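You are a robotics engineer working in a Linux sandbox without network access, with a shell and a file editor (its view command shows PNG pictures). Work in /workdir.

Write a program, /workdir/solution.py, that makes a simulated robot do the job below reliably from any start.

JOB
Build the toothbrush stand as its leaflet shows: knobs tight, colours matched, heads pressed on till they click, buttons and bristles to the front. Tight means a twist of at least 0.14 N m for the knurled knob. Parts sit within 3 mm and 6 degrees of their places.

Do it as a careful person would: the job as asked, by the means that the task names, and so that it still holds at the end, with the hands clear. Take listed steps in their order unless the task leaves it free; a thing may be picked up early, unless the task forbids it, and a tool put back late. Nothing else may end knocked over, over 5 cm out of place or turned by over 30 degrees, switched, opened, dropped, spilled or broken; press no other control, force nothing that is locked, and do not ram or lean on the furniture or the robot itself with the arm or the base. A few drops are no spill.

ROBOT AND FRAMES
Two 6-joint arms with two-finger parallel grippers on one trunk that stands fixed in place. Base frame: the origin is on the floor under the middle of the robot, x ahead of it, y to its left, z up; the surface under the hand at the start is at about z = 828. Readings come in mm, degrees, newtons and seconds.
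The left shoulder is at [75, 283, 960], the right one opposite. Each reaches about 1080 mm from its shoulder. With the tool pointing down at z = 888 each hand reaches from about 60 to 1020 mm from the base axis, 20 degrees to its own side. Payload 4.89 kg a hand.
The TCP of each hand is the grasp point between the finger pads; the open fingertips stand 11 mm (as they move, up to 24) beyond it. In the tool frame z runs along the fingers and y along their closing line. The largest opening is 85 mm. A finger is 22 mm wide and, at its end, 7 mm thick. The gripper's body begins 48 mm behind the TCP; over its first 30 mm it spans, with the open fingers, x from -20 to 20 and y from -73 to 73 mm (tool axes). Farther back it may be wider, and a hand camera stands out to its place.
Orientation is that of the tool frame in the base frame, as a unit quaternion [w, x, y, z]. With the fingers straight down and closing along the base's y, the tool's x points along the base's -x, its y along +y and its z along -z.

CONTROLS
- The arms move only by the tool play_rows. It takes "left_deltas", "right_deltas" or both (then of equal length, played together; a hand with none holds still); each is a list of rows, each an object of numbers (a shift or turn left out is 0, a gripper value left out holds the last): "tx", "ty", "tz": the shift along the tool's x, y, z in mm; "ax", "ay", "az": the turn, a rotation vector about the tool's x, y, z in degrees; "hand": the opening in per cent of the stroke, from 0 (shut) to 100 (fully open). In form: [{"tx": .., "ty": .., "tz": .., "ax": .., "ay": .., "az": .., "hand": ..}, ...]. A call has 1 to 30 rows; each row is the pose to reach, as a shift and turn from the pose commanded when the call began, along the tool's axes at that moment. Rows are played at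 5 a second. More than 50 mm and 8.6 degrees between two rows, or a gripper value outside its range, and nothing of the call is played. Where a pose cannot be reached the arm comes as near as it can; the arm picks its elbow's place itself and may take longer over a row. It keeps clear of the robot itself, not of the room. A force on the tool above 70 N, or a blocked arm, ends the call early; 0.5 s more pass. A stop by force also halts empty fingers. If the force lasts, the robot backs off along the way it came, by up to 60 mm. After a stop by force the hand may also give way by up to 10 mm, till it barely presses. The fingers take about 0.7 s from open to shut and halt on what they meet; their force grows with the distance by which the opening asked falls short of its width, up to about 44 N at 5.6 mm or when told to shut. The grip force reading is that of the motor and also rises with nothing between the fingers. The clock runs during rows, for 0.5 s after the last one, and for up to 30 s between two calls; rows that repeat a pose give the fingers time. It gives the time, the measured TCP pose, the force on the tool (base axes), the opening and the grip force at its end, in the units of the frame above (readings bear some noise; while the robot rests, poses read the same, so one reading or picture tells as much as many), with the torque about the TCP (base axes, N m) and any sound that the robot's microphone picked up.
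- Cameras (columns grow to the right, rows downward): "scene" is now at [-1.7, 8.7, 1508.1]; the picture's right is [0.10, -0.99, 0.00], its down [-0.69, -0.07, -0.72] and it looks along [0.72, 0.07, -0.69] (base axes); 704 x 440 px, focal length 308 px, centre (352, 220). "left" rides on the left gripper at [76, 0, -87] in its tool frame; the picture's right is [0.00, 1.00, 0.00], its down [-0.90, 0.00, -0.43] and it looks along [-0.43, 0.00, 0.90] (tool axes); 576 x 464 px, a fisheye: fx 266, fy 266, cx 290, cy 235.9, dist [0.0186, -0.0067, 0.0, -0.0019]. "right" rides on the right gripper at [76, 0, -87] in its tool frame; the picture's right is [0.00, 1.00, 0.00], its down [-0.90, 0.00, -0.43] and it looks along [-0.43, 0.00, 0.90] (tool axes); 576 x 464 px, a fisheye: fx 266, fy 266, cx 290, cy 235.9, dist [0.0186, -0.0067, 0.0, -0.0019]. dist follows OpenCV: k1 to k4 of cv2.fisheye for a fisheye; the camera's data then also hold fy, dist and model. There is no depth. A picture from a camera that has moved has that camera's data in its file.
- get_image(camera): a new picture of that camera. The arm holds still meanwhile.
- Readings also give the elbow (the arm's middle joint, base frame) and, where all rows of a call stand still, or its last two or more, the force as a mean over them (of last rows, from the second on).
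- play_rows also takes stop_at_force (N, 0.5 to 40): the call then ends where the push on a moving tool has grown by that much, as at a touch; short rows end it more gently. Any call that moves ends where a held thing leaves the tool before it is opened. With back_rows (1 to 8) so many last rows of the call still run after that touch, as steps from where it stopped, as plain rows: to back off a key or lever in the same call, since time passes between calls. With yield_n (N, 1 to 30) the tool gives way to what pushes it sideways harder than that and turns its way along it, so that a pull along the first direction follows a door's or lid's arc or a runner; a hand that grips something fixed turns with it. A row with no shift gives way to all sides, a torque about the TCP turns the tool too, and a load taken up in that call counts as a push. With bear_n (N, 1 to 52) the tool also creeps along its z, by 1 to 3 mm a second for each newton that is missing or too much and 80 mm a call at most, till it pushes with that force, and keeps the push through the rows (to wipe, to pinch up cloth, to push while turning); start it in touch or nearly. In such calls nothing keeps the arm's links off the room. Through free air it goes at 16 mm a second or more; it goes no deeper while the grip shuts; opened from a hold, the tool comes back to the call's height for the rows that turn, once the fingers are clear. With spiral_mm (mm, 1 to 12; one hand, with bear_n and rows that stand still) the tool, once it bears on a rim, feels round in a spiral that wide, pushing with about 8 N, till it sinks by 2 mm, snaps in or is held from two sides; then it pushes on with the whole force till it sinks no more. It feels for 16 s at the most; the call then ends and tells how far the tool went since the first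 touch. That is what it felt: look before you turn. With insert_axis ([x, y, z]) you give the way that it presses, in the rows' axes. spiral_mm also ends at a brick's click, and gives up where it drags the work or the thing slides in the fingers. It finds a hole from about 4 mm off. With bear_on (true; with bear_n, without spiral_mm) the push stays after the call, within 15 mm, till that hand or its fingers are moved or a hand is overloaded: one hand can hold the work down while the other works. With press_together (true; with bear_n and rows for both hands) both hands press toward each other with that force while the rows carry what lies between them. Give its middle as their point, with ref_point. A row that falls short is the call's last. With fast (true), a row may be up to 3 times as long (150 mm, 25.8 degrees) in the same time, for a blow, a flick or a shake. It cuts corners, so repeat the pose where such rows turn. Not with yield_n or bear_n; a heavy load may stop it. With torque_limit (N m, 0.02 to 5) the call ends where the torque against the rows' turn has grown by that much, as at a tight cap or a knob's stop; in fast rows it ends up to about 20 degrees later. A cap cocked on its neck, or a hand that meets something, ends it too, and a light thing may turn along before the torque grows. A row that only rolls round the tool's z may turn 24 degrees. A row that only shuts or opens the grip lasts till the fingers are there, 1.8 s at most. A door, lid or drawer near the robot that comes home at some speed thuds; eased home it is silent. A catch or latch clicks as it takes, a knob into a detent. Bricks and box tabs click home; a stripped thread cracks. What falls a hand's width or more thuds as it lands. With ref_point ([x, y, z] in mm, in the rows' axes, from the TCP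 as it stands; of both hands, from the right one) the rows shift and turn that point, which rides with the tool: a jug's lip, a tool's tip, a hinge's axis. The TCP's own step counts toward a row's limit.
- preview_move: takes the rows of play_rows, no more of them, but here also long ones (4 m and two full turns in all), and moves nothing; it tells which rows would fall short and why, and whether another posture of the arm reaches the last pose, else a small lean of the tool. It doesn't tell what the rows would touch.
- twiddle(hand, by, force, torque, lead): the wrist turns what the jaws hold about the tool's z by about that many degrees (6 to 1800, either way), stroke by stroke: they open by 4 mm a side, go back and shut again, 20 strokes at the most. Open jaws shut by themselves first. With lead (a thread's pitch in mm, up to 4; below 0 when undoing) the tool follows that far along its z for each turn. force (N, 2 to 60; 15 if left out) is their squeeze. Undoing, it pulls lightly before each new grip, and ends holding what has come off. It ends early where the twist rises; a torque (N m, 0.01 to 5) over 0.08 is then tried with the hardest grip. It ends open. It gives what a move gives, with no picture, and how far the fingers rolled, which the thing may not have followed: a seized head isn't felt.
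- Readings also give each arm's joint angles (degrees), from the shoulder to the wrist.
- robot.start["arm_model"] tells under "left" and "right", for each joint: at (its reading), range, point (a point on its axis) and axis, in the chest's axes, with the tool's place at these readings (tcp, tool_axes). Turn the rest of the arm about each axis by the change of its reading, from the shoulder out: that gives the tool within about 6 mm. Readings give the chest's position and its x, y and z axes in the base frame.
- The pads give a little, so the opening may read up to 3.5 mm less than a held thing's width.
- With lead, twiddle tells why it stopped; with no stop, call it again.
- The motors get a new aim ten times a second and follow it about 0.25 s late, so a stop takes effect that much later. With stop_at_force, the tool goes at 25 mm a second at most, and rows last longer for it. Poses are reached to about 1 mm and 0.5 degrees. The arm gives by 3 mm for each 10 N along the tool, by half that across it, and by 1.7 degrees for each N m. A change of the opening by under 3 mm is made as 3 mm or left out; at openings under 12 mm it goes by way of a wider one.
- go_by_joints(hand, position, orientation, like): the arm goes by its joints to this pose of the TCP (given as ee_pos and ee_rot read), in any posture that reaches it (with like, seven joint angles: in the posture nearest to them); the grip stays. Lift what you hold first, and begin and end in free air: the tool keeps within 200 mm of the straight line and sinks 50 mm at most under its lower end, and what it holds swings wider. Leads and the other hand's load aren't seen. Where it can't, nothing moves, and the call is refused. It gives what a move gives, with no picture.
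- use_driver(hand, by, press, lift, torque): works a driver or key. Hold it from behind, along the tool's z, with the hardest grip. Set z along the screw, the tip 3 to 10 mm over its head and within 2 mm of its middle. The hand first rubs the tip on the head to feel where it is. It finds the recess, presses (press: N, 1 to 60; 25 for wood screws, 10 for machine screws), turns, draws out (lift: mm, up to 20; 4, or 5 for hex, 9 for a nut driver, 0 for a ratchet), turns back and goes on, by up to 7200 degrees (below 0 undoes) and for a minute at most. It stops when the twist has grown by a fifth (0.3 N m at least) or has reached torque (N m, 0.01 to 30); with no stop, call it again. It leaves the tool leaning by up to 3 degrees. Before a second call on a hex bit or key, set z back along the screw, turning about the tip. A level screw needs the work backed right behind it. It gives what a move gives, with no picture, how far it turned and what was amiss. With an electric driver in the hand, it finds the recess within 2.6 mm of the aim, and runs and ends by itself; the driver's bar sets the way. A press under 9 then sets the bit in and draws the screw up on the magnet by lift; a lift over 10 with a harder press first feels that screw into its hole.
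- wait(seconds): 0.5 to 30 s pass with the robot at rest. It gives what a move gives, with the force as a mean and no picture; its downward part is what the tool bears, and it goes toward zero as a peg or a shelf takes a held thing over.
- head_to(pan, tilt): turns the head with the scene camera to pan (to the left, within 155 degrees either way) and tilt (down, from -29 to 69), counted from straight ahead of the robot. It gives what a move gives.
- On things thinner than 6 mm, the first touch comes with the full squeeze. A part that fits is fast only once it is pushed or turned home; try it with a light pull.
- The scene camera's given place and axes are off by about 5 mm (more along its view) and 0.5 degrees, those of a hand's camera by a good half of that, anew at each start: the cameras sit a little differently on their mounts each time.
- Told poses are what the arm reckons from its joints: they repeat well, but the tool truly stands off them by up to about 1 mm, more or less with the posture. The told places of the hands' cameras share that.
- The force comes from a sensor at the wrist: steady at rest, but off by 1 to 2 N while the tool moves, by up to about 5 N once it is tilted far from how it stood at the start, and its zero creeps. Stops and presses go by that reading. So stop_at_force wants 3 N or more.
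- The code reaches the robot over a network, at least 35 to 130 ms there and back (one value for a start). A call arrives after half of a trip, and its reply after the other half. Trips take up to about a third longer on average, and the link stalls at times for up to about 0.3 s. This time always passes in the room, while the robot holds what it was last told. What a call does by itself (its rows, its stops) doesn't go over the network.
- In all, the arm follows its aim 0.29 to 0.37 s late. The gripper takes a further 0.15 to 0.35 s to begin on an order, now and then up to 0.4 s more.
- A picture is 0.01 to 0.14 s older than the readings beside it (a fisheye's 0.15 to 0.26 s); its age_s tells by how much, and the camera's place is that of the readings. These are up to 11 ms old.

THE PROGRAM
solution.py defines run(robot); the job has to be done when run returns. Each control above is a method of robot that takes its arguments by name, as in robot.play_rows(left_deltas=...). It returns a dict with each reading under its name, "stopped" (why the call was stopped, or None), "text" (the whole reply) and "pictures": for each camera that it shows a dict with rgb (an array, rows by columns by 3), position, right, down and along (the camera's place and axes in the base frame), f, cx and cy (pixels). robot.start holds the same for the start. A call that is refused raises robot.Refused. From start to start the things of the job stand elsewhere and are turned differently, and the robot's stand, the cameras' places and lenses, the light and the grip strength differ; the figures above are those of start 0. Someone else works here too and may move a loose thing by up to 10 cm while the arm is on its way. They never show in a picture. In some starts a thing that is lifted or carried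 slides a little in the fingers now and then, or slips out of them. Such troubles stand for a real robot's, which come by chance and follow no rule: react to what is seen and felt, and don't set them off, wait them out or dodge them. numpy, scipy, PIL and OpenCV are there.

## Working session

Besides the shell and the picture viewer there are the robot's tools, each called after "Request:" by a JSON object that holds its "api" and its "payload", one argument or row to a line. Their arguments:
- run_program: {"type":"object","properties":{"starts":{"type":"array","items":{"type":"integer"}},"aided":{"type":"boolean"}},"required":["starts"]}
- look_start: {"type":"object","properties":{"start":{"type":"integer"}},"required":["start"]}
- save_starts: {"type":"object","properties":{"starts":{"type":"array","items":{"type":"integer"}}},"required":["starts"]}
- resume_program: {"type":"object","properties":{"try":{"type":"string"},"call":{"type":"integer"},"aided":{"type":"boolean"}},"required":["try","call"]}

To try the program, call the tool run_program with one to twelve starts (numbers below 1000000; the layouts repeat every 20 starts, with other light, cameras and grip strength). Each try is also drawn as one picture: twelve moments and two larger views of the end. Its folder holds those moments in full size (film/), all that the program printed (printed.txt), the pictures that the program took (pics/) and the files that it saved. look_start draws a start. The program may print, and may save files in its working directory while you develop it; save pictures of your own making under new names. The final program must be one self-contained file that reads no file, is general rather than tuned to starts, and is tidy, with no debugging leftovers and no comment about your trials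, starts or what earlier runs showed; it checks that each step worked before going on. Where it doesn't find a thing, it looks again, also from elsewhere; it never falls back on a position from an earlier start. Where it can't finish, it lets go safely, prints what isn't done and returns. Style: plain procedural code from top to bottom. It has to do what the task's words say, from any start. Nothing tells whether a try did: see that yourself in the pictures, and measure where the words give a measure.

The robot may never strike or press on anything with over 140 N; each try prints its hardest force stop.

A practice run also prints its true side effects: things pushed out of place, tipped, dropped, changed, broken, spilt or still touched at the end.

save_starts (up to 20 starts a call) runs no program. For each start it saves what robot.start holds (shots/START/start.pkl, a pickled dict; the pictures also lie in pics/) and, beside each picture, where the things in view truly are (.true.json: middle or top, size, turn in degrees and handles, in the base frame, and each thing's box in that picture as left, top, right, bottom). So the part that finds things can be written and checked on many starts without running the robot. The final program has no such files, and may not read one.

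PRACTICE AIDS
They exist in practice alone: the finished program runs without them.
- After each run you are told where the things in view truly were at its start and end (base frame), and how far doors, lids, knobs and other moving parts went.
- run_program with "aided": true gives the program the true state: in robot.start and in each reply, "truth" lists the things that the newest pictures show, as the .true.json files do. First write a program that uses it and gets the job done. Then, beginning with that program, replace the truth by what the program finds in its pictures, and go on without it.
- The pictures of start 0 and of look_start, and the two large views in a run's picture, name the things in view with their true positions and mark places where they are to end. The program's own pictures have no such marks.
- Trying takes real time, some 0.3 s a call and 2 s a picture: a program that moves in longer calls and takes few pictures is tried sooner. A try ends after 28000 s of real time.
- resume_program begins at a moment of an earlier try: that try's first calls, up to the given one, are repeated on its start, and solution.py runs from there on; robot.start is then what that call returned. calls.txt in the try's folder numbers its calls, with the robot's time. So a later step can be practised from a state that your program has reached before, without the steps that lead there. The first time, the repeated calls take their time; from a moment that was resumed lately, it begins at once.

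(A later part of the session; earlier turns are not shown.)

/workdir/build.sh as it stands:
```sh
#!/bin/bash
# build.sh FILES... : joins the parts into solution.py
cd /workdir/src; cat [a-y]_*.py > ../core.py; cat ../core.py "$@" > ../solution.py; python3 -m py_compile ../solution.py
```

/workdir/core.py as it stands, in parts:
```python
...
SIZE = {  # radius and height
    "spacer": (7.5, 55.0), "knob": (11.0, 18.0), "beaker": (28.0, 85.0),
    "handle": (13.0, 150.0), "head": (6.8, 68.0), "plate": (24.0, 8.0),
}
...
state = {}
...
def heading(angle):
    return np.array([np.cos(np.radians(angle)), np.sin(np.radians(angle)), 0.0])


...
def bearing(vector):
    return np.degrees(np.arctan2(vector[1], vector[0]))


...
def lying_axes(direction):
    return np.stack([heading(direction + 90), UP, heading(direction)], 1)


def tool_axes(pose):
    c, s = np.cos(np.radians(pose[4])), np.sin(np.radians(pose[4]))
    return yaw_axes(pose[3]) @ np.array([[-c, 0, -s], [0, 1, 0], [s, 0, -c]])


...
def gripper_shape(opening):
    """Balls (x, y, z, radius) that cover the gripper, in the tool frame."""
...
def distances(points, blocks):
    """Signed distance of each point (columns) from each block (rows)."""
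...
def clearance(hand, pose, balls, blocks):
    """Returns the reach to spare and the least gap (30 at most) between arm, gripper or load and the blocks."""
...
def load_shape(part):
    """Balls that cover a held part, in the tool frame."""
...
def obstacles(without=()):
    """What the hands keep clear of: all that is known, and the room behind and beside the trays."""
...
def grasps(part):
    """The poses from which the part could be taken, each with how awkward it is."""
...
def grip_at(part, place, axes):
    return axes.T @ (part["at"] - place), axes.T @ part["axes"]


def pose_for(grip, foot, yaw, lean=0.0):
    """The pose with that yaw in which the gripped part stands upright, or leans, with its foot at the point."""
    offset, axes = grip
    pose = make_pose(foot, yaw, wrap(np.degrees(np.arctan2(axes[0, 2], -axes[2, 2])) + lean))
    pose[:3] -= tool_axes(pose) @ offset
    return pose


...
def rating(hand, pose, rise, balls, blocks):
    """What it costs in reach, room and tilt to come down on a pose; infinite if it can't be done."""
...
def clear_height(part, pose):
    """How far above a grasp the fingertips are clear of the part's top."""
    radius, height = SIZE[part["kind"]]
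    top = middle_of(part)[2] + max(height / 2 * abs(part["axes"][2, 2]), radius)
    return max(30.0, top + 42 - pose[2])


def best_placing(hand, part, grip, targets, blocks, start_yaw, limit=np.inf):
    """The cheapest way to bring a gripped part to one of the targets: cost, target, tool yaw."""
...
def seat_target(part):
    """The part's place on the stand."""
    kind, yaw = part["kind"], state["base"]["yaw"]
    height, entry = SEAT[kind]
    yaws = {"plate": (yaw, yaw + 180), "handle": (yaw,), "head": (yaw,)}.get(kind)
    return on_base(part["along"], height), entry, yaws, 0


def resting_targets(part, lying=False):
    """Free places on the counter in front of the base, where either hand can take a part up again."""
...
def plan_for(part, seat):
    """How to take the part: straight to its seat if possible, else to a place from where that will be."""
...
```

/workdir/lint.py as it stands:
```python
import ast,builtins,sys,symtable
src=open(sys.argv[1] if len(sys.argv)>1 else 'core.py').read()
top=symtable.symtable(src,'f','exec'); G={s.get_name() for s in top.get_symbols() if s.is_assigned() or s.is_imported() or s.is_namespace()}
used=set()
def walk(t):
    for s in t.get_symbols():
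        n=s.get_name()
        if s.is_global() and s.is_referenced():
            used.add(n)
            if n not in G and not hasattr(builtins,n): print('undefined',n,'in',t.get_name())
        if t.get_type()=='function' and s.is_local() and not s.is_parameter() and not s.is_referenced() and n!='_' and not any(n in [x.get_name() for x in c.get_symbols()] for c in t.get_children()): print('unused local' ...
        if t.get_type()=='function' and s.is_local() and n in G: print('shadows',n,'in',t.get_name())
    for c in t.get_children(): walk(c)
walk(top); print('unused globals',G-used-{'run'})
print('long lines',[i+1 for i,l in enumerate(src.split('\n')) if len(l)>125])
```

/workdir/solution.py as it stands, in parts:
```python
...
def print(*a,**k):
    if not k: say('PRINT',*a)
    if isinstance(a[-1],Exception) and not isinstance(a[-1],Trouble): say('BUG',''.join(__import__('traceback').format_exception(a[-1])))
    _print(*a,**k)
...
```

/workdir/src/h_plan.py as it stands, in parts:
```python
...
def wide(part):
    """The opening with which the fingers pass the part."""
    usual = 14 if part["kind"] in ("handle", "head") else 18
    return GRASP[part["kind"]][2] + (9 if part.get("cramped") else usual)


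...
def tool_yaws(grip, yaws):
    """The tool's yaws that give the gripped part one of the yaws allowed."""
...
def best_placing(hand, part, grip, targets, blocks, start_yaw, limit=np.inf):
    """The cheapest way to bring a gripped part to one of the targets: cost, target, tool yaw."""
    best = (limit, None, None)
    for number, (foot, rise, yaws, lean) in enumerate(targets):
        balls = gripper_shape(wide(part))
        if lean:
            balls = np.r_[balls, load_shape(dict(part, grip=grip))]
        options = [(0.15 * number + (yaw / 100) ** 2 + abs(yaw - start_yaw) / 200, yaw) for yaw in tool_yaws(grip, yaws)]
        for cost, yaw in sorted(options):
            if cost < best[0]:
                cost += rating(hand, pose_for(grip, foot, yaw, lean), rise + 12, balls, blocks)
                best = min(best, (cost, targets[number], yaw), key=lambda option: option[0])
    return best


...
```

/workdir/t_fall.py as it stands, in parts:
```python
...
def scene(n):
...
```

```bash
cd /workdir; cat src/i_handle.py
```

```text
# ---------------------------------------------------------------- taking and placing

NUDGES = [np.zeros(3)] * 2 + [radius * heading(angle + first) for radius, first in ((1.6, 0), (3.0, 30))
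                              for angle in (0, 180, 60, -120, -60, 120)]
GRIP_PLAY = {  # how far a part may well sit off in the fingers: ahead, aside, up, and turned about those
    "spacer": (0.7, 0.7, 3, 0, 0, 0), "knob": (0.7, 0.7, 3, 0, 0, 0), "plate": (4, 3, 2, 0.5, 4, 2),
    "handle": (1.5, 1.5, 3, 0.5, 1.5, 0), "head": (1, 1.5, 2, 0.5, 0.5, 0), "beaker": (3, 1.5, 2, 0.5, 2, 0),
}
SEAT_PLAY = {  # the same on the stand
    "spacer": (0.7, 0.7, 1.2, 0, 0, 0), "knob": (0.5, 0.5, 4, 0, 0, 0), "plate": (4, 4, 4, 2, 2, 2),
    "handle": (0.4, 0.4, 4, 1, 1, 0), "head": (1.5, 1.5, 3, 0.3, 0.3, 0), "beaker": (3, 3, 3, 6, 6, 0),
}
SLIDES = {"spacer": 20, "handle": 60, "beaker": 25}  # how far these may slide down and still be held
SLIDE_PLAY = (0.1, 0.5, 3, 0.2, 0.3, 0)
SEATED_WITHIN = {"spacer": 12.0, "plate": 5.0, "handle": 5.0, "knob": 2.8, "head": 3.0, "beaker": 2.5}


def holds(hand):
    """Whether the fingers, told to shut, have something between them."""
    return opening_of(hand) > 2.5


def in_hand(part):
    """Notes and returns where the held part's foot now is."""
    place, axes = measured(part["held"])
    part["at"], part["axes"] = place + axes @ part["grip"][0], axes @ part["grip"][1]
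    return part["at"]


def look_again(hand, part):
    """Looks at a part from just above, and at the beaker if it is near; returns how far they have moved."""
    views, before = [look(hand)], part["at"]
    if not find_upright(views, part, before, 25, (before[2] - floor_under(before),)):
        raise Trouble("the %s is not where it was" % name_of(part))
    moved = np.linalg.norm(part["at"] - before)
    for beaker in parts_of("beaker", placed=False, lost=False):
        before = beaker["at"]
        if beaker is not part and np.linalg.norm(before - part["at"]) < 220 and find_upright(views, beaker, before, 105):
            moved = max(moved, np.linalg.norm(beaker["at"] - before))
    return moved


def take(hand, part, pose, fresh):
    """Grips the part, after one more look unless it was just seen. Returns False if things have moved."""
    use(hand)
    height, before = clear_height(part, pose), part["at"]
    above = raised(pose, height)
    if not fresh and part["kind"] == "head" and pose[4] > 5:  # from straight above it would hide itself
        above = within_reach(hand, make_pose(above, pose[3]), 3)
    travel(hand, above, wide(part))
    if not fresh and look_again(hand, part) > 6:
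        return False
    pose = pose + np.r_[part["at"] - before, 0, 0]
    part.setdefault("tried", []).append(pose)
    if abs(above[4] - pose[4]) > 1:
        glide(hand, [raised(pose, height)])
    glide(hand, [raised(pose, height - 14), pose], step=14, stop_at_force=10)
    if not -3.6 < set_opening(hand, 0) - GRASP[part["kind"]][2] < 4:
        part.setdefault("missed", []).append(middle_of(part))
        raise Trouble("the fingers missed the %s" % name_of(part))
    offset, axes = grip_at(part, *measured(hand))
    squared = Rotation.align_vectors([axes[:, 2] * (1, 0, 1)], [axes[:, 2]])[0].as_matrix()
    part.update(held=hand, grip=(offset * (1, 0, 1), squared @ axes))  # the pads centre and square it
    return True


def lift(hand, height):
    glide(hand, [within_reach(hand, raised(pose_of(hand), height), 0)], step=15 if len(carried(hand)) else 25)


def sideways_lean(hand):
    return np.degrees(np.arcsin(measured(hand)[1][2, 1]))


def rock(hand, part, by, rise):
    """Leans the hand sideways about the foot of the part in its fingers, and raises it."""
    move = np.array([UP * rise, heading(pose_of(hand)[3]) * by]) @ measured(hand)[1]
    count, pivot = int(abs(by) / 8) + 1, part["grip"][0] + 9 * part["grip"][1][:, 2]
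    if play(hand, [make_row(*move * k / count) for k in range(1, count + 1)], ref_point=pivot.tolist())["stopped"]:
        raise Trouble("the %s hand was stopped while rocking the %s" % (hand, name_of(part)))


def rock_out(hand, part):
    """Pulls at a wedged part and rocks it from side to side, with a new grip for each stroke, till it is free."""
    for way in (1, -1) * 10:
        rise = 7.0
        rock(hand, part, 0, rise)
        for _ in range(14):
            loose, far_enough = np.linalg.norm(force_on(hand)) < 7, way * sideways_lean(hand) > 24
            if loose and rise > 24:
                return
            if far_enough and not loose:
                break
            more = np.clip(0.4 * (force_on(hand)[2] + 20), -3, 8)
            rock(hand, part, 0 if far_enough else 7 * way, more)
            rise += more
        rock(hand, part, -9 * way, -8)
        set_opening(hand, 30)
        rock(hand, part, 0, 8 - rise)
        set_opening(hand, 0)
    raise Trouble("the %s is stuck" % name_of(part))


def work_loose(part):
    """Gets a gripped part off the tray's rim, while the other hand holds the tray down."""
    hand, helper, foot = part["held"], other(part["held"]), part["at"]
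    part["fallen"] = True
    state["busy"] = [post(foot, 35, 80), post(foot + UP * 80, 100, 400)]
    try:
        pose = pressing_pose(helper, foot)
        travel(helper, raised(pose, 40), 0)
        glide(helper, [raised(pose, 8), raised(pose, -10)])
        for _ in range(5):
            shift(helper, -UP * np.clip(0.3 * (48 - force_on(helper)[2]), -8, 8))
        rock_out(hand, part)
    except Trouble:
        part["held"] = False
        set_opening(hand, 45)
        raise
    finally:
        rock(hand, part, -sideways_lean(hand), 25)
        lift(helper, 70)
        park(helper)
        state["busy"] = []


def measure_grip(view, part):
    """Measures how the part sits in the fingers, if the view shows it; a long part may have slid down in them."""
    hand, kind = part["held"], part["kind"]
    at, axes, frame = in_hand(part), part["axes"], yaw_axes(pose_of(hand)[3])
    if kind in SLIDES:
        slid = [fit_outline([view], outline_of(part), at - slide * axes[:, 2], axes, SLIDE_PLAY, (4, 2), frame)
                for slide in range(0, SLIDES[kind], 5)]
        best = max(slid, key=lambda fit: fit[3])
        if best[3] > slid[0][3] + 4:
            at = at + axes[:, 2] * (best[0][2] - at[2])
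    at, axes, share, _ = fit_outline([view], outline_of(part), at, axes, GRIP_PLAY[kind], (5, 2.5, 1.5), frame)
    if share > 0.25:
        part.update(at=at, axes=axes)
        part["grip"] = grip_at(part, *measured(hand))


def poise(part, foot, yaw, yaws):
    """Brings the held part upright, its foot to the point, turned to whichever yaw allowed is nearest."""
    hand, plate = part["held"], part["kind"] == "plate"
    if yaws is not None:
        yaw = min(tool_yaws(part["grip"], yaws), key=lambda option: abs(option - yaw), default=yaw)
    glide(hand, [pose_for(part["grip"], foot, yaw)], step=20)
    for _ in range(3):
        miss, twist = foot - in_hand(part), plate * (yaw - pose_of(hand)[3])
        if np.hypot(miss[0], miss[1]) + 1.85 * abs(twist) < (0.85 if plate else 0.65):
            break
        if plate:
            glide(hand, [pose_of(hand) + np.r_[miss, twist, 0]])
        else:
            shift(hand, miss)


def feel_down(part, level, force):
    """Lowers the held part till it touches; returns how far above the level its foot then is."""
    hand = part["held"]
    shift(hand, UP * (level - in_hand(part)[2]), stop_at_force=force)
    if not holds(hand):
        raise Trouble("the %s slipped out" % name_of(part))
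    return in_hand(part)[2] - level


def hover(part, yaw):
    """Carries the held part to just above its place, finding the stand anew if need be; returns a view from there."""
    hand, kind = part["held"], part["kind"]
    for again in (False, True):
        if again:
            locate_stand(hand)
        foot, entry, _, _ = seat_target(part)
        pose = pose_for(part["grip"], foot + UP * (entry + 12), yaw)
        if kind == "plate":  # held beside the discs, so as not to hide them
            pose[:3] -= 70 * heading(yaw + 90) * np.sign(heading(yaw + 90)[0])
        travel(hand, pose)
        view = look(hand)
        if follow_stand([view]) or kind == "beaker":  # the beaker hides most of the stand
            break
    return view


def aim(view, part):
    """Measures the held part in the view; returns where its foot is to go."""
    measure_grip(view, part)
    foot = seat_target(part)[0]
    if part["kind"] == "head":
        handle = parts_of("handle", colour=part["colour"])[0]
        at, axes, share, _ = fit_outline([view], outline_of(handle), seat_target(handle)[0], np.eye(3),
                                         (1.5, 1.5, 0, 0.7, 0.7, 0), (5, 2.5, 1.5))
        if share > 0.3:
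            foot = at + axes[:, 2] * SEAT["head"][0]
    return foot


def insert(part, yaw):
    """Carries the held part to the stand and lowers it into its place, feeling for the way in."""
    hand, kind = part["held"], part["kind"]
    foot = aim(hover(part, yaw), part)
    _, entry, yaws, _ = seat_target(part)
    if kind == "plate":
        glide(hand, [pose_for(part["grip"], foot + UP * (entry + 12), yaw)])
    for attempt, nudge in enumerate(NUDGES):
        if attempt == 1 and kind != "plate":
            view = look(hand)
            follow_stand([view])
            foot = aim(view, part)
        poise(part, foot + UP * (entry + 3) + yaw_axes(yaw) @ nudge, yaw, yaws)
        if kind == "plate" and not plate_starts(part, foot[2] + entry):
            short = entry
        else:
            short = feel_down(part, foot[2] - 3, 4) - 3
        if 2 < short < entry - 12:  # well in, but rubbing: give way sideways and push harder
            shift(hand, 0.3 * force_on(hand) * (1, 1, 0))
            short = feel_down(part, foot[2] - 3, 9) - 3
        if short < SEATED_WITHIN[kind]:
            return
        lift(hand, entry + 4 - short)
    raise Trouble("the %s does not go into its place" % name_of(part))


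def plate_starts(part, level):
    """Lowers the plate a little way onto the rods; returns whether both have entered."""
    hand, lean = part["held"], part["grip"][1][:, 2]
    short = feel_down(part, level - 6, 3)
    measure_grip(look(hand), part)
    return short < 2.5 and np.degrees(np.linalg.norm(part["grip"][1][:, 2] - lean)) < 1.2


def let_go(part):
    """Opens the fingers and lifts them clear of the part."""
    hand = part["held"]
    in_hand(part)
    part["held"] = False
    set_opening(hand, wide(part))
    lift(hand, clear_height(part, pose_of(hand)))


def set_down(part, target, yaw):
    """Stands or lays the held part on the counter."""
    foot, _, _, lean = target
    travel(part["held"], pose_for(part["grip"], foot + UP * 22, yaw, lean))
    feel_down(part, foot[2] - 14, 4)
    let_go(part)
    part["at"][2] = foot[2]
    part["lost"] = bool(part.get("fallen"))
    if not lean:
        part["axes"] = yaw_axes(yaw_of(part))


def inspect(views, part):
    """Notes whether the views show the part on its seat (placed); it is done if it is also fast there."""
    kind = part["kind"]
    seat, square = seat_target(part)[0] - UP * TRAVEL.get(kind, 0) * part.get("fast", 0), yaw_axes(state["base"]["yaw"])
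    reaches = (12, 6, 3, 1.5) if kind == "beaker" else (6, 3, 1.5)
    at, axes, share, _ = fit_outline(views, outline_of(dict(part, axes=square)), seat, square, SEAT_PLAY[kind], reaches)
    there = np.linalg.norm((at - seat)[:2]) < 4 and abs(at[2] - seat[2]) < 5 + TRAVEL.get(kind, 0)
    part["placed"] = bool(share > 0.3 and there and axes[2, 2] > 0.998)
    part["done"] = part["placed"] and part.get("fast", kind in ("spacer", "plate", "beaker"))
    if part["placed"]:
        part.update(at=np.r_[at[:2], seat[2]], axes=axes)


def press_head(part):
    """Presses the head, which rests on its shaft, down till it clicks."""
    if not part.get("held"):
        hand, pose, _, _ = plan_for(part, seat_target(part))
        take(hand, part, pose, True)
    hand, state["clicked"] = part["held"], False
    for push in (TRAVEL["head"] + 8, 7, 6, 5, 5, 4, 4):
        shift(hand, -UP * push, step=6)
        if state["clicked"] or force_on(hand)[2] > 50:
            break
    shift(hand, UP * 0.5 * max(force_on(hand)[2], 0), step=8)
    part["fast"] = state["clicked"]


def side_view(part, turn):
    """A view of a seated handle from as near as a hand can get to the side that lies so far round from the front."""
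    point, way = on_base(part["along"], 85), state["base"]["yaw"] - 90 + turn
    blocks, balls = obstacles(), gripper_shape(STROKE)
    sides = sorted(itertools.product(range(-60, 61, 15), SIDE),
                   key=lambda side: abs(side[0]) + 35 * (side[1] != state["working"]))
    for (aside, hand), (rise, tilt) in itertools.product(sides, ((45, -25), (58, -15), (45, 0), (60, 15))):
        ahead = arm_azimuth(hand, point)
        camera = point + 200 * (np.cos(np.radians(rise)) * heading(way + aside) + np.sin(np.radians(rise)) * UP)
        pose = make_pose(camera, ahead + wrap(way + aside + 180 - ahead), tilt)
        pose[:3] -= tool_axes(pose) @ CAMERA
        if min(np.subtract(clearance(hand, pose, balls, blocks), (8, 14))) > 0:
            use(hand)
            travel(hand, pose, STROKE)
            break
    return look(state["working"])


def turn_handle(part):
    """Lifts a seated handle a little, turns it to the front, or else halfway, and sets it down again."""
    foot, entry, (front,), _ = seat_target(part)
    for goal in (front, front + wrap(yaw_of(part) - front) / 2):
        plan = choose_grip(part, [(foot, entry, (goal,), 0)])
        if plan:
            hand, pose, _, yaw = plan
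            take(hand, part, pose, True)
            lift(hand, 30)
            poise(part, foot + 30 * UP, yaw, (goal,))
            feel_down(part, foot[2] - 3, 4)
            let_go(part)
            return
    raise Trouble("there is no way to turn the %s" % name_of(part))


def face_front(part):
    """Checks that a handle is on its seat, and turns it till its button faces the front."""
    for _ in range(4):
        view = side_view(part, 0)
        inspect([view], part)
        if not part["placed"]:
            return
        yaw = label_yaw([view], part)
        for turn in (72, 144, -144, -72):
            if yaw is None:
                yaw = label_yaw([side_view(part, turn)], part)
        if yaw is None:
            raise Trouble("the button of the %s is not to be seen" % name_of(part))
        if abs(wrap(yaw - state["base"]["yaw"])) < 3.3:
            part["done"] = part["fast"] = True
            return
        part["axes"] = yaw_axes(yaw)
        turn_handle(part)


def roll(hand, by, **options):
    count = int(np.ceil(abs(by) / 24))
    return play(hand, [make_row((0, 0, 0), (0, 0, by * k / count)) for k in range(1, count + 1)], **options)


def room_to_turn(knob):
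    """The hand that can best turn the knob, the middle of the yaws open to it, and their span."""
    blocks, point = obstacles([knob]), on_base(knob["along"], SEAT["knob"][0] + 28)
    balls, sweeps = gripper_shape(32), {}
    for hand in state["mount"]:
        yaws = [yaw for yaw in range(-230, 231, 5)
                if min(np.subtract(clearance(hand, make_pose(point, yaw), balls, blocks), (3, 4))) > 0]
        sweeps[hand] = max(np.split(yaws, np.flatnonzero(np.diff(yaws) > 5) + 1), key=len)
    hand = max(sweeps, key=lambda hand: len(sweeps[hand]) + 20 * (hand == state["working"] and len(sweeps[hand]) > 30))
    if len(sweeps[hand]) < 16:
        raise Trouble("there is no room to turn the knob")
    return hand, (sweeps[hand][0] + sweeps[hand][-1]) / 2, min(312.0, np.ptp(sweeps[hand]) - 10)


def tighten(knob):
    """Spins the knob down its rod with long, light strokes, then twists it tight."""
    hand, middle, sweep = room_to_turn(knob)
    if knob.get("held") == hand and abs(pose_of(hand)[4]) < 3 and abs(knob["grip"][0][0]) < 3:
        knob["held"] = False
        set_opening(hand, 32)
    else:
        if knob.get("held"):
            let_go(knob)
        use(hand)
        yaw = np.clip(0, middle - sweep / 2, middle + sweep / 2)
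        travel(hand, within_reach(hand, make_pose(on_base(knob["along"], SEAT["knob"][0] + 63), yaw), 0), 32)
        follow_stand([look(hand)])
        pose = make_pose(on_base(knob["along"], SEAT["knob"][0] + 28), yaw)
        glide(hand, [raised(pose, 22), pose], step=12, stop_at_force=10)
    point, turned, stopped = on_base(knob["along"], SEAT["knob"][0] + 28), 0.0, None
    while turned + sweep < 5.3 * 360 and not stopped:
        roll(hand, pose_of(hand)[3] - middle - sweep / 2)
        glide(hand, [make_pose(point - UP * turned / 360, middle + sweep / 2)])
        if set_opening(hand, 20) < 20.4:
            knob["placed"] = False
            raise Trouble("the knob is not on its rod")
        stopped = roll(hand, sweep, torque_limit=0.1)["stopped"]
        turned += middle + sweep / 2 - pose_of(hand)[3]
        set_opening(hand, 32)
    roll(hand, pose_of(hand)[3] - middle)
    glide(hand, [make_pose(point - UP * turned / 360, middle)])
    for _ in range(3):
        knob["done"] = "torque asked" in call("twiddle", hand=hand, by=900, lead=1.0, torque=0.2)["text"]
        if knob["done"]:
            break
    knob["at"] = on_base(knob["along"], SEAT["knob"][0] - TRAVEL["knob"])
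    lift(hand, 45)
    if not knob["done"]:
        raise Trouble("the knob does not get tight")


def plan_for(part, seat):
    """How to take the part: straight to its seat if possible, else to a place from where that will be."""
    standing = upright(part) or part["kind"] == "plate"
    choices = [resting_targets(part)]
    if not standing:
        choices.append(resting_targets(part, lying=True))
    elif rim_through(part) is None:
        choices.insert(0, [seat])
    for cramped, targets in itertools.product((False, True), choices):
        part["cramped"] = cramped
        plan = choose_grip(part, targets)
        if plan:
            return plan
    part.setdefault("missed", []).append(middle_of(part))
    raise Trouble("there is no way to take the %s" % name_of(part))


def advance(part, fresh):
    """Takes the part a step on: to a better place for a new grip, or to its seat, where it is made fast."""
    kind, seat = part["kind"], seat_target(part)
    if not part.get("placed"):
        hand, pose, target, yaw = plan_for(part, seat)
        if not take(hand, part, pose, fresh):
            return
        if rim_through(part) is not None:
            work_loose(part)
        lift(hand, 35)
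        if target is not seat:
            set_down(part, target, yaw)
            return
        insert(part, yaw)
        in_hand(part)
        part["placed"] = True
    if kind == "knob":
        tighten(part)
        return
    if kind == "head":
        press_head(part)
    if part.get("held"):
        let_go(part)
    if kind == "handle":
        face_front(part)
    elif kind == "beaker":
        inspect([look(state["working"])] + locate_stand(state["working"]), part)
    else:
        inspect([look(state["working"])], part)
    if not part["done"]:
        raise Trouble("the %s is not seen to be home" % name_of(part))


def recover(part):
    """Frees the hand after a mishap, and finds out where the stand is and whether the part is on it."""
    hand, kind = state["working"], part["kind"]
    call("wait", seconds=1.0)
    seat, entry, _, _ = seat_target(part)
    if part.get("held"):
        in_hand(part)
    near_seat = "at" in part and np.linalg.norm((part["at"] - seat)[:2]) < 60
    if part.get("held") and holds(hand) and not part.get("placed"):
        lift(hand, max(25, near_seat * (seat[2] + entry + 12 - part["at"][2])))
        targets = resting_targets(part) + resting_targets(part, lying=True)
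        _, target, yaw = best_placing(hand, part, part["grip"], targets, obstacles(), pose_of(hand)[3])
        if target is not None:
            part["fallen"] = part.get("fallen") or bool(target[3])
            set_down(part, target, yaw)
            locate_stand(hand)
            return
        feel_down(part, state["table"], 4)
    part.update(fallen=bool(part.get("fallen") or part.get("held") or near_seat), held=False, lost=True)
    set_opening(hand, max(wide(part), opening_of(hand)))
    lift(hand, 60)
    if near_seat:
        views = locate_stand(hand)
        if not (kind == "knob" and part.get("placed")):  # the fingers tell better whether a knob is still on
            inspect(views + look_around(hand, seat + UP * SIZE[kind][1] / 2, SEAT_LOOKS), part)
        part["lost"] = not part["placed"]


def install(part, along):
    """Brings a part to its place on the stand and makes it fast; tries again after a mishap."""
    part["along"], mishap, deadline = along, False, state["reply"]["time"] + 700
    for _ in range(12):
        if state["reply"]["time"] > deadline:
            break
        try:
            if mishap:
                recover(part)
            mishap, fresh = False, part["lost"]
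            if part.get("done") or (part["lost"] and not search(part)):
                return
            advance(part, fresh)
        except Exception as trouble:
            print("Mishap:", trouble)
            mishap = True
    if mishap:
        recover(part)
```

```bash
cd /workdir; cat t_rand.py; echo ------; cat t_mock.py; echo ------; cat t_fall.py; echo -----; cat mkdrop.py; nproc
```

```text
"""Kinematic mock on randomly changed layouts: how often planning or travel gives up."""
import sys,os,numpy as np,copy,time
from scipy.spatial.transform import Rotation as R
from devlib import start
import t_plan, core as S
LOG=[]
class Robot:
    class Refused(Exception): pass
    def __init__(s,st): s.start=st; s.r=dict(st); s.yaw={'left':0.,'right':0.}; s.minx=9e9; s.maxz=0
    def out(s,stopped=None,text=''): s.r.update(stopped=stopped,text=text,time=s.r['time']+1); return dict(s.r)
    def play_rows(s,**k):
        h='left' if 'left_deltas' in k else 'right'; p,A=S.measured(h)
        for row in k[h+'_deltas']:
            v=np.array([row.get(c,0) for c in('tx','ty','tz','ax','ay','az')])
            B=A@R.from_rotvec(v[3:],degrees=True).as_matrix(); s.yaw[h]+=S.wrap(np.degrees(np.arctan2(-B[0,1],B[1,1]))-s.yaw[h])
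            if 'hand' in row:
                o=row['hand']*.85; part=CUR[0]
                s.r[h+'_opening']=S.GRASP[part['kind']][2]-.4 if o<20.5 and (o==0 or part['kind']=='knob') else o
            if any(q.get('held')==h for q in S.state['parts']): s.minx=min(s.minx,(p+A@v[:3])[0]-S.state['trays']['left']['at'][0])
        x,y,z,w=R.from_matrix(B).as_quat(); s.r[h+'_ee_pos']=p+A@v[:3]; s.r[h+'_ee_rot']=[w,x,y,z]
        s.r[h+'_joint angles']=[0]*6+[s.yaw[h]*(1 if h=='left' else -1)]
        return s.out(None,'heard: snap')
    def twiddle(s,**k): return s.out(None,'rose to the torque asked for')
    def wait(s,**k): return s.out()
CUR=[None]; _install=S.install
def install(p,a): CUR[0]=p; _install(p,a)
S.install=install; S.look=lambda h:None; S.fit_outline=lambda v,o,at,ax,*a:(at,ax,.8,80); S.spot_plate=lambda *a:[]; S.spot_base=lambda *a:None
def fu(v,p,*a,**k): return True
S.find_upright=fu
def search(p): p['lost']=p['fallen']=False; return True
S.search=search; S.work_loose=lambda p:None
FR=[]
def ly(v,p):
    place,A=S.measured(S.state['working']); cam=place+A@(76,0,-87); off=cam-p['at']-85*S.UP; by=S.state['base']['yaw']
    FR.append((round(S.wrap(S.bearing(off)-by+90)),round(np.degrees(np.arcsin(off[2]/np.linalg.norm(off)))),round(np.linalg.norm(off))))
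    if TURN and not p.get('devturned'): p['devturned']=1; return by+np.random.uniform(-180,180)
    return by
S.label_yaw=ly; TURN=os.environ.get('TURN')
S.print=lambda *a:LOG.append(' '.join(x if isinstance(x,str) else repr(x) for x in a))
_cg=S.choose_grip
def cg(p,t):
    t0=time.time(); r=_cg(p,t)
    if r and p.get('cramped'): LOG.append(f"cramped {p['kind']} {np.round(r[1][3:])}")
    if r and len(t)>1: LOG.append(f"rest {p['kind']}")
    if time.time()-t0>4: LOG.append(f"slow {time.time()-t0:.0f}")
    return r
S.choose_grip=cg
def make(n):
    rng=np.random.default_rng(n); s=n%20; t_plan.world(s); W=copy.deepcopy({k:S.state[k] for k in('base','parts','trays','holders')})
    tr=W['trays']['left']; tr['room']=rng.choice([136,138,148,160,180])+5; A=S.yaw_axes(tr['yaw']); info=[]
    if n>=20:
        for kind,lo,hi in (('beaker',(30,-68),(98,0)),('spacer',(-125,-92),(60,20))):
            for p in [p for p in W['parts'] if p['kind']==kind]:
                while True:
                    q=rng.uniform(lo,hi)
                    if kind=='spacer' and rng.random()<.6: q[0]=rng.uniform(-122,-95)
                    at=tr['at']+A@np.r_[q,4]
                    if all(np.linalg.norm((at-o['at'])[:2])>S.SIZE[kind][0]+S.SIZE[o['kind']][0]+6 for o in W['parts'] if o is not p and o['kind']!='plate'): break
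                p['at']=at; info.append(np.round(q).astype(int).tolist())
    return s,W,info
def one(n):
    s,W,info=make(n); LOG.clear(); FR.clear()
    def survey():
        S.state.update(base=W['base'],trays=W['trays'],holders=W['holders']); S.use('left'); pool=list(W['parts'])
        for p in S.state['parts']:
            q=[q for q in pool if q['kind']==p['kind'] and q.get('colour')==p.get('colour')][0]; pool=[x for x in pool if x is not q]; p.update(q); p['axes']=R.from_rotvec(np.random.normal(0,.002,3)).as_matrix()@p['axes']; p['at']=p['at']+np.random.normal(0,.3,3)
    S.survey=survey; r=Robot(start(s)); S.run(r)
    out=[]
    for l in LOG:
        if l not in out and l!='The stand is built.': out.append(l[:70])
    return f"{n} room {W['trays']['left']['room']} {info} minx {r.minx:.0f} {out} {[f[:2] for f in FR if f[:2]!=(0,45)]}"
if __name__=='__main__':
    import multiprocessing as M
    with M.Pool(os.cpu_count()) as P:
        for l in P.imap(one,(range(int(sys.argv[1]),int(sys.argv[2])) if len(sys.argv)==3 else map(int,sys.argv[1:]))): print(l,flush=True)
------
"""Kinematic mock: exercises the control flow of solution.py (perception stubbed) to catch Python errors."""
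import sys,os,numpy as np,copy,importlib.util
from scipy.spatial.transform import Rotation as R
from devlib import start
import t_plan, core
s=int(sys.argv[1]); P=float(sys.argv[2]); rng=np.random.default_rng(s)
t_plan.world(s); W=copy.deepcopy({k:core.state[k] for k in('base','parts','trays','holders')}); st=start(s)
spec=importlib.util.spec_from_file_location('sol','solution.py'); S=importlib.util.module_from_spec(spec)
os.makedirs('/tmp/mock',exist_ok=True); spec.loader.exec_module(S); S.OUT=open('/tmp/mock/out.txt','w'); os.chdir('/tmp/mock')
class Robot:
    class Refused(Exception): pass
    def __init__(s):
        s.start=st; s.r=dict(st); s.yaw={'left':0.,'right':0.}
    def out(s,stopped=None,text=''): s.r.update(stopped=stopped,text=text,time=s.r['time']+1); return dict(s.r)
    def play_rows(s,**k):
        h='left' if 'left_deltas' in k else 'right'; rows=k[h+'_deltas']; assert 1<=len(rows)<=30
        p,A=S.measured(h); prev=np.zeros(6); stopped=None
        for row in rows:
            v=np.array([row.get(c,0) for c in('tx','ty','tz','ax','ay','az')]); d=v-prev
            assert np.linalg.norm(d[:3])<=50.01,d
            dr=np.degrees((R.from_rotvec(prev[3:],degrees=True).inv()*R.from_rotvec(v[3:],degrees=True)).magnitude())
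            assert dr<=8.61 or (dr<=24.01 and not np.any(v[:5])),(dr,v); prev=v
            B=A@R.from_rotvec(v[3:],degrees=True).as_matrix(); s.yaw[h]+=S.wrap(np.degrees(np.arctan2(-B[0,1],B[1,1]))-s.yaw[h])
            if 'hand' in row:
                assert 0<=row['hand']<=100; o=row['hand']*.85; part=S.state['parts'][S.state.get('DEVPART') or 0]
                s.r[h+'_opening']=S.GRASP[part['kind']][2]-.4 if o<20.5 and (o==0 or part['kind']=='knob') else o
        x,y,z,w=R.from_matrix(B).as_quat(); s.r[h+'_ee_pos']=p+A@v[:3]; s.r[h+'_ee_rot']=[w,x,y,z]
        s.r[h+'_joint angles']=[0]*6+[s.yaw[h]*(1 if h=='left' else -1)]
        if len(S.carried(h)) and len(rows)>6 and 'stop_at_force' not in k and rng.random()<P: s.r[h+'_opening']=0; stopped='held thing left'
        return s.out(stopped,'heard: snap' if rng.random()<.3 else '')
    def twiddle(s,**k): return s.out(None,'rose to the torque asked for')
    def wait(s,**k): return s.out()
    def get_image(s,camera): return dict(s.r,pictures=st['pictures'])
def survey():
    S.state.update(base=W['base'],trays=W['trays'],holders=W['holders']); S.use('left'); pool=list(W['parts'])
    for p in S.state['parts']:
        q=[q for q in pool if q['kind']==p['kind'] and q.get('colour')==p.get('colour')][0]; pool=[x for x in pool if x is not q]; p.update(q); p['axes']=R.from_rotvec(np.random.normal(0,.002,3)).as_matrix()@p['axes']; p['at']=p['at']+np.random.normal(0,.3,3)
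S.survey=survey
real=S.fit_outline
def fo(views,outline,at,axes,*a):
    real(views[:1],outline,at,axes,*a); ok=rng.random()>P; S.LAST[0]=at
    return at,axes,.8*ok,80*ok
S.fit_outline=fo
ru,rl=S.find_upright,S.find_lying
def fu(views,part,near,spread,*a):
    ru(views[:1],dict(part),near,min(spread,25),*a)
    if part.get('lost'):
        if 'at' not in part:
            if part.get('fallen') and part['kind']!='plate' and not part.get('was') : return False
            part.update(at=np.r_[part['last seen'][:2] if part['kind']!='plate' else (640,0),828.],axes=S.yaw_axes(-70)); part['was']=False
        return S.upright(part)
    return rng.random()>P
def fl(views,part,near,spread):
    rl(views[:1],dict(part,axes=np.eye(3)),near,25)
    if 'at' not in part: part.update(at=np.array([640,30,828+S.SIZE[part['kind']][0]]),axes=S.lying_axes(rng.uniform(0,360)),was=True)
    return True
S.find_upright,S.find_lying=fu,fl
rly=S.label_yaw
def ly(v,p):
    rly(v,p); return None if rng.random()<P else S.state['base']['yaw']+(rng.random()<.3)*rng.uniform(-40,40)
S.label_yaw=ly
S.run(Robot())
------
"""Random fallen poses: how many regrasps the planner needs to get the part to its seat."""
import core as C, numpy as np, sys, time, t_plan, os
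ORDER=['spacer','plate','knob','handle','head','beaker']
def scene(n):
    rng=np.random.default_rng(n); t_plan.world(n%20); S=C.state; S['busy']=[]
    kind=['head','handle','spacer','beaker','knob'][(n//20)%5]
    for k in ORDER:
        places={'spacer':C.RODS,'knob':C.RODS,'plate':[0],'beaker':[C.RING]}.get(k,C.DISCS); ps=C.parts_of(k)
        stop=rng.integers(len(ps)) if k==kind else 99
        for i,(p,a) in enumerate(zip(ps,places)):
            p['along']=a
            if i==stop: break
            p.update(placed=True,at=C.seat_target(p)[0]-C.UP*C.TRAVEL.get(k,0),axes=C.yaw_axes(S['base']['yaw']))
        if k==kind: break
    src=p['at'].copy(); dst=C.seat_target(p)[0]; r,L=C.SIZE[kind]
    while True:
        mid=src+rng.random()*(dst-src)+rng.normal(0,55,3); d=rng.uniform(0,360)
        pts=mid+np.outer(np.linspace(-L/2+r*.7,L/2-r*.7,7),C.heading(d)); fl=C.floor_under(pts); pts[:,2]=fl+r
        if np.ptp(fl)<1 and fl[0]<860 and C.distances(pts,C.obstacles([p])[1:]).min()>r-.5 and mid[0]>S['trays']['left']['at'][0]-150: break
    p.update(at=pts[3]-L/2*C.heading(d),axes=C.lying_axes(d),fallen=True); return p
def one(n):
    p=scene(n); out=[]; where=np.round(C.middle_of(p)-C.on_base(0)).astype(int).tolist(); t0=time.time()
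    for i in range(7):
        seat=C.seat_target(p)
        try: h,pose,tg,yaw=C.plan_for(p,seat)
        except C.Trouble: out.append('FAIL'); break
        p.setdefault('tried',[]).append(pose); C.state['working']=h
        if tg is seat: break
        g=C.grip_at(p,pose[:3],C.tool_axes(pose)); q=C.pose_for(g,tg[0],yaw,tg[3]); A=C.tool_axes(q)@g[1]
        p['at']=tg[0].copy()
        if tg[3]: p['at'][2]=828+C.SIZE[p['kind']][0]; p['axes']=C.lying_axes(C.bearing(A[:,2])); out.append(f'L{C.bearing(A[:,2]):.0f}')
        else: p['axes']=C.yaw_axes(np.random.default_rng(n+i).uniform(0,360) if i==0 or out[-1][0]=='L' else C.bearing(A[:,0])); out.append('S')
    else: out.append('LOOP')
    return n,p['kind'],where,out,round(time.time()-t0)
if __name__=='__main__':
    import multiprocessing as M, collections
    with M.Pool(2) as P: R=P.map(one,range(int(sys.argv[1]),int(sys.argv[2])),1)
    for k in ORDER:
        if any(r[1]==k for r in R): print(k,dict(collections.Counter(r[3][-1] if r[3][-1:] in(['FAIL'],['LOOP']) else len(r[3]) for r in R if r[1]==k)))
    for r in [r for r in R if len(r[3])>2 or 'FAIL' in r[3]][:int(os.environ.get('N',14))]: print(r)
    print('max cpu',max(r[4] for r in R))
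-----
"""mkdrop.py 'layout:kindN@frac,...' ... : dev build that opens the fingers in mid-carry, to practise the recovery."""
import sys,subprocess,numpy as np,t_plan,core
table={}
for a in sys.argv[1:]:
    s,spec=a.split(':'); t_plan.world(int(s)%20); b=core.state['base']
    table[(round(b['at'][0]),round(b['at'][1]),round(b['yaw']))]={d.split('@')[0]:float(d.split('@')[1]) for d in spec.split(',') if d}
open('src/z_drop.py','w').write('''
DROPS=%r
SEEN={}
_glide=glide
def glide(hand,waypoints,opening=None,step=35.,**o):
    held=[p for p in state['parts'] if p.get('held')==hand]
    if held and 'hover' in [f.function for f in _insp.stack(0)[1:4]] and not held[0].get('devseen'):
        p=held[0]; p['devseen']=True; SEEN[p['kind']]=SEEN.get(p['kind'],0)+1; b=state['base']
        drops=DROPS[min(DROPS,key=lambda k:np.linalg.norm(np.subtract(k,(*b['at'][:2],b['yaw']))))]
        frac=drops.get(p['kind']+str(SEEN[p['kind']]))
        if frac is not None:
            start=pose_of(hand); poses=spaced([start]+list(waypoints),step); k=min(int(frac*len(poses)),27); poses=(poses+poses[-1:]*3)[:k+3]
            place,axes=measured(hand)
            rows=[make_row(axes.T@(q[:3]-place),Rotation.from_matrix(axes.T@tool_axes(q)).as_rotvec(degrees=True)) for q in poses]
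            rows[k]['hand']=min(100,(GRASP[p['kind']][2]+9)/.85); play(hand,rows); set_opening(hand,0)
            q=state['robot'].get_image(camera=hand)
            say('DROPPED',name_of(p),status(hand),[(t['centre'],t['yaw'],t['tilt']) for t in q.get('truth',[]) if p['kind'] in t['name'] and p.get('colour','') in t['name']])
            raise Trouble('dev drop')
    _glide(hand,waypoints,opening,step,**o)
_fbr=face_by_row
def face_by_row(parts):
    _fbr(parts); b=state['base']; drops=DROPS[min(DROPS,key=lambda k:np.linalg.norm(np.subtract(k,(*b['at'][:2],b['yaw']))))]
    for p in parts:
        if p['kind']=='handle' and 'axes' in p: p['axes']=yaw_axes(drops.get(p['colour'],0))@p['axes']
_call2=call
def call(name,**k):
    return {'text':'torque asked'} if name=='twiddle' else _call2(name,**k)
'''%table)
subprocess.run('./build.sh dev.txt z_drop.py && sed -i "s/turned + sweep < 5.3 \* 360/turned < 300/" solution.py',shell=True)
2
```

```bash
cd /workdir; mkdir -p old/src9 && cp src/* old/src9/; python3 - <<'E'
p='src/h_plan.py'; s=open(p).read()
old="""        balls = gripper_shape(wide(part))
        if lean:
            balls = np.r_[balls, load_shape(dict(part, grip=grip))]
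        options = [(0.15 * number + (yaw / 100) ** 2 + abs(yaw - start_yaw) / 200, yaw) for yaw in tool_yaws(grip, yaws)]
"""
new="""        balls, best_yaw = gripper_shape(wide(part)), 0
        if lean:  # laid crosswise, it can be taken up from either end
            balls, best_yaw = np.r_[balls, load_shape(dict(part, grip=grip))], 90
        options = [(0.15 * number + ((abs(yaw) - best_yaw) / (40 if lean else 100)) ** 2 + abs(yaw - start_yaw) / 200, yaw)
                   for yaw in tool_yaws(grip, yaws)]
"""
assert old in s; open(p,'w').write(s.replace(old,new))
E
./build.sh dev.txt; time python3 t_fall.py 0 100
```

```text
spacer {2: 4, 1: 10, 'FAIL': 6}
knob {1: 6, 2: 8, 'FAIL': 6}
handle {'FAIL': 8, 1: 8, 2: 4}
head {1: 12, 'LOOP': 1, 2: 6, 'FAIL': 1}
beaker {2: 2, 1: 15, 'FAIL': 3}
(1, 'head', [-54, -282, -12], ['L-90', 'L-90', 'L-90', 'L-90', 'L-90', 'L-90', 'L-90', 'LOOP'], 13)
(19, 'head', [-106, -217, -16], ['FAIL'], 1)
(20, 'handle', [41, -56, 13], ['FAIL'], 2)
(22, 'handle', [153, -213, -10], ['FAIL'], 0)
(31, 'handle', [-39, 14, 13], ['FAIL'], 2)
(32, 'handle', [-53, -71, -10], ['FAIL'], 2)
(33, 'handle', [-37, -214, -10], ['FAIL'], 2)
(36, 'handle', [-86, -301, -6], ['FAIL'], 2)
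(37, 'handle', [162, -87, -10], ['FAIL'], 1)
(39, 'handle', [-66, -220, -10], ['FAIL'], 2)
(42, 'spacer', [14, 285, -11], ['FAIL'], 1)
(44, 'spacer', [-30, 320, -11], ['FAIL'], 1)
(45, 'spacer', [17, 301, -11], ['FAIL'], 1)
(49, 'spacer', [-7, 123, 8], ['FAIL'], 1)
max cpu 13
real	2m24.483s
user	4m44.626s
sys	0m0.736s
```

```bash
cd /workdir; cat > t_y.py <<'E'
import core as C, numpy as np, t_fall
p=t_fall.scene(1); print(C.state['base']['at'],C.state['base']['yaw'],[t['at'] for t in C.state['trays'].values()])
for i in range(3):
    seat=C.seat_target(p); h,pose,tg,yaw=C.plan_for(p,seat)
    print(np.round(p['at']),np.round(p['axes'][:,2],2),h,np.round(pose),np.round(tg[0]),tg[3],yaw,p['cramped'])
    p.setdefault('tried',[]).append(pose); C.state['working']=h
    g=C.grip_at(p,pose[:3],C.tool_axes(pose)); q=C.pose_for(g,tg[0],yaw,tg[3]); A=C.tool_axes(q)@g[1]
    p['at']=tg[0].copy(); p['at'][2]=828+C.SIZE[p['kind']][0]; p['axes']=C.lying_axes(C.bearing(A[:,2]))
print([np.round(t[0]) for t in C.resting_targets(p)])
blocks=C.obstacles([p])
for pose,cost in C.grasps(p):
    for h in ('left','right'):
        r=C.rating(h,pose,C.clear_height(p,pose),C.gripper_shape(C.wide(p)),blocks)
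        if r<np.inf:
            g=C.grip_at(p,pose[:3],C.tool_axes(pose)); print(h,np.round(pose),round(r,1),np.round(C.pose_for(g,np.zeros(3),0)),C.best_placing(h,p,g,C.resting_targets(p),blocks,pose[3])[0])
E
python3 t_y.py
```

```text
[703.01023163  59.64965047 850.5       ] -98.0 [array([724.08908024, 352.59816284, 828.        ]), array([ 706.75, -314.  ,  828.  ])]
[ 649. -189.  839.] [ 0. -1.  0.] left [ 649. -198.  861.   90.   25.] [607.  86. 839.] -90 90.0 False
[607.  86. 835.] [ 0. -1.  0.] left [607.  69. 856.  90.   5.] [607.  86. 839.] -90 90.0 False
[607.  86. 835.] [ 0. -1.  0.] left [607.  73. 857. -90. -15.] [607.  86. 839.] 90 -90.0 False
[array([607.,  86., 828.]), array([608., 119., 828.]), array([606.,  53., 828.]), array([605.,  19., 828.]), array([609., 153., 828.]), array([605., -14., 828.])]
left [607.  61. 857.  90. -15.] 1.3 [22. -0. 25.  0. 75.] inf
right [607.  61. 857.  90. -15.] 1.3 [22. -0. 25.  0. 75.] inf
left [607.  65. 856.  90.  -5.] 0.4 [21. -0. 21.  0. 85.] inf
right [607.  65. 856.  90.  -5.] 0.4 [21. -0. 21.  0. 85.] inf
left [607.  69. 856.  90.   5.] 0.0 [21. -0. 17.  0. 95.] inf
right [607.  69. 856.  90.   5.] 0.0 [21. -0. 17.  0. 95.] inf
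left [607.  73. 857.  90.  15.] 0.1 [ 22.  -0.  13.   0. 105.] inf
right [607.  73. 857.  90.  15.] 0.1 [ 22.  -0.  13.   0. 105.] inf
left [607.  76. 857.  90.  25.] 0.4 [ 23.  -0.   9.   0. 115.] inf
right [607.  76. 857.  90.  25.] 0.4 [ 23.  -0.   9.   0. 115.] inf
left [607.  80. 857.  90.  35.] 0.7 [ 22.  -0.   6.   0. 125.] inf
right [607.  80. 857.  90.  35.] 0.7 [ 22.  -0.   6.   0. 125.] inf
left [607.  83. 856.  90.  45.] 1.1 [ 21.  -0.   3.   0. 135.] inf
right [607.  83. 856.  90.  45.] 1.4 [ 21.  -0.   3.   0. 135.] inf
left [607.  85. 854.  90.  55.] 1.7 [ 19.  -0.   1.   0. 145.] inf
left [607.  80. 857. -90. -35.] 0.7 [ -22.    0.    6.    0. -125.] inf
right [607.  80. 857. -90. -35.] 0.7 [ -22.    0.    6.    0. -125.] inf
left [607.  76. 857. -90. -25.] 0.4 [ -23.    0.    9.    0. -115.] inf
right [607.  76. 857. -90. -25.] 0.4 [ -23.    0.    9.    0. -115.] inf
left [607.  73. 857. -90. -15.] 0.1 [ -22.    0.   13.    0. -105.] inf
right [607.  73. 857. -90. -15.] 0.1 [ -22.    0.   13.    0. -105.] inf
left [607.  69. 856. -90.  -5.] 0.0 [-21.   0.  17.   0. -95.] inf
right [607.  69. 856. -90.  -5.] 0.0 [-21.   0.  17.   0. -95.] inf
left [607.  65. 856. -90.   5.] 0.4 [-21.   0.  21.   0. -85.] inf
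right [607.  65. 856. -90.   5.] 0.4 [-21.   0.  21.   0. -85.] inf
left [607.  61. 857. -90.  15.] 1.3 [-22.   0.  25.   0. -75.] inf
right [607.  61. 857. -90.  15.] 1.3 [-22.   0.  25.   0. -75.] inf
```

```bash
cd /workdir; cat >> t_y.py <<'E'
print('---')
for pose,cost in C.grasps(p):
    if pose[3]>0 and pose[4]<-10:
        balls=C.gripper_shape(C.wide(p)); c=pose[:3]+balls[:,:3]@C.tool_axes(pose).T; d=C.distances(c,blocks)-balls[:,3]; i,j=np.unravel_index(d.argmin(),d.shape)
        print(np.round(pose),C.clearance('left',pose,balls,blocks),np.round(blocks[i,:3]),np.round(blocks[i,12:]),balls[j])
E
python3 t_y.py | sed -n '/---/,$p'
```

```text
---
[607.  54. 857.  90. -35.] (np.float64(159.51441628505177), np.float64(-2.482867419750555)) [703.  60. 910.] [120.  24.   4.   0.] [  9.   -59.97 -71.56   6.5 ]
[607.  57. 857.  90. -25.] (np.float64(187.66471425751308), np.float64(1.1840559502949821)) [703.  60. 910.] [120.  24.   4.   0.] [  9.   -59.97 -71.56   6.5 ]
[607.  61. 857.  90. -15.] (np.float64(215.67862205769745), np.float64(3.7042405646844827)) [900.   0. 628.] [ 520. 1500.  200.    0.] [  8.         -17.          20.47307222   3.5       ]
```

```bash
cd /workdir; cp old/src9/h_plan.py src/h_plan.py; python3 - <<'E'
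p='src/h_plan.py'; s=open(p).read()
old="""        options = [(0.15 * number + (yaw / 100) ** 2 + abs(yaw - start_yaw) / 200, yaw) for yaw in tool_yaws(grip, yaws)]
        for cost, yaw in sorted(options):
"""
new="""        options = [(0.15 * number + (yaw / 100) ** 2 + abs(yaw - start_yaw) / 200, yaw) for yaw in tool_yaws(grip, yaws)]
        # a part that is laid down is easiest to stand up if its top points at the robot
        options = [(cost + (abs(lean) + lean * heading(yaw)[0]) / 25, yaw) for cost, yaw in options]
        for cost, yaw in sorted(options):
"""
assert old in s; open(p,'w').write(s.replace(old,new))
E
./build.sh dev.txt; time N=30 python3 t_fall.py 0 100
```

```text
spacer {2: 4, 1: 10, 'FAIL': 6}
knob {1: 6, 2: 8, 'FAIL': 6}
handle {'FAIL': 8, 1: 8, 2: 4}
head {1: 12, 2: 7, 'FAIL': 1}
beaker {2: 2, 1: 15, 'FAIL': 3}
(19, 'head', [-106, -217, -16], ['FAIL'], 0)
(20, 'handle', [41, -56, 13], ['FAIL'], 2)
(22, 'handle', [153, -213, -10], ['FAIL'], 0)
(31, 'handle', [-39, 14, 13], ['FAIL'], 1)
(32, 'handle', [-53, -71, -10], ['FAIL'], 2)
(33, 'handle', [-37, -214, -10], ['FAIL'], 2)
(36, 'handle', [-86, -301, -6], ['FAIL'], 2)
(37, 'handle', [162, -87, -10], ['FAIL'], 1)
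(39, 'handle', [-66, -220, -10], ['FAIL'], 2)
(42, 'spacer', [14, 285, -11], ['FAIL'], 1)
(44, 'spacer', [-30, 320, -11], ['FAIL'], 1)
(45, 'spacer', [17, 301, -11], ['FAIL'], 1)
(49, 'spacer', [-7, 123, 8], ['FAIL'], 1)
(56, 'spacer', [-25, 325, -11], ['FAIL'], 1)
(57, 'spacer', [-43, 476, -11], ['FAIL'], 1)
(64, 'beaker', [86, 30, 6], ['FAIL'], 0)
(69, 'beaker', [-85, -38, 6], ['FAIL'], 2)
(70, 'beaker', [41, -15, 28], ['FAIL'], 1)
(87, 'knob', [2, 185, -8], ['FAIL'], 1)
(92, 'knob', [-141, 227, -12], ['FAIL'], 1)
(96, 'knob', [-57, -90, -12], ['FAIL'], 1)
(97, 'knob', [-40, 150, -12], ['FAIL'], 1)
(98, 'knob', [28, 8, 11], ['FAIL'], 1)
(99, 'knob', [-60, 139, -12], ['FAIL'], 1)
max cpu 7
real	1m52.308s
user	3m41.791s
sys	0m0.473s
```

```bash
cd /workdir; python3 lint.py; (for s in 5 6; do python3 t_mock.py $s 0.06 2>&1 | tail -3; grep -c BUG /tmp/mock/out.txt; done); rm -f out.txt; time TURN=1 python3 t_rand.py 5 6 17 18 4 0
```

```text
shadows angle in heading
shadows angle in wrap
shadows roll in arm_shape
unused local elbow in arm_shape
shadows radius in gripper_shape
unused local y in gripper_shape
unused local z in gripper_shape
shadows radius in post
shadows shift in make_row
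shadows first in play_poses
unused local place in play_poses
unused local axes in play_poses
unused local start in spaced
unused local leg in spaced
unused local height in travel
shadows radius in project
shadows angle in project
shadows radius in cover
shadows radius in circle
shadows play in fit_outline
shadows radius in arc
shadows radius in outline_of
unused local coloured in spot_base
shadows radius in part_blocks
shadows radius in load_shape
unused local outside in spot_tray
unused local bare in spot_plate
unused local axes in spot_upright
unused local play in find_upright
shadows play in find_upright
unused local least in find_upright
shadows radius in spot_lying
unused local ways in spot_lying
unused local outward in end_darkness
unused local points in end_darkness
unused local around in end_darkness
shadows angle in bristle_yaw
shadows first in face_by_row
unused local blocks in examine
unused local ends in locate_stand
unused local height in grasps
shadows radius in grasps
unused local length in grasps
unused local yaws in grasps
shadows radius in clear_height
unused local left in resting_targets
unused local right in resting_targets
unused local move in rock
unused local blocks in room_to_turn
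unused local point in room_to_turn
unused local balls in room_to_turn
unused globals set()
long lines []
Mishap: the pink handle is not seen to be home
Mishap: the right hand was stopped: held thing left
The stand is built.
0
Mishap: the green handle is not seen to be home
Mishap: the orange head is not seen to be home
The stand is built.
0
5 room 165 [] minx -59 [] [(15, 45), (15, 45), (0, 60), (15, 45), (0, 60), (0, 60)]
6 room 153 [] minx -88 [] [(0, 58), (0, 58)]
17 room 165 [] minx -87 [] [(15, 58), (15, 58), (0, 58), (0, 58), (0, 58), (0, 58), (0, 58), (0, 58)]
18 room 185 [] minx -71 ['rest head'] [(-15, 58), (-15, 58), (-15, 58), (-15, 58), (-15, 58), (-15, 58)]
4 room 165 [] minx -87 ["Mishap: Trouble('there is no way to turn the pink handle')"] []
0 room 185 [] minx -91 [] []
real	0m33.840s
user	1m3.250s
sys	0m0.129s
```

```bash
cd /workdir; ./build.sh dev.txt
```

```text
(no output)
```

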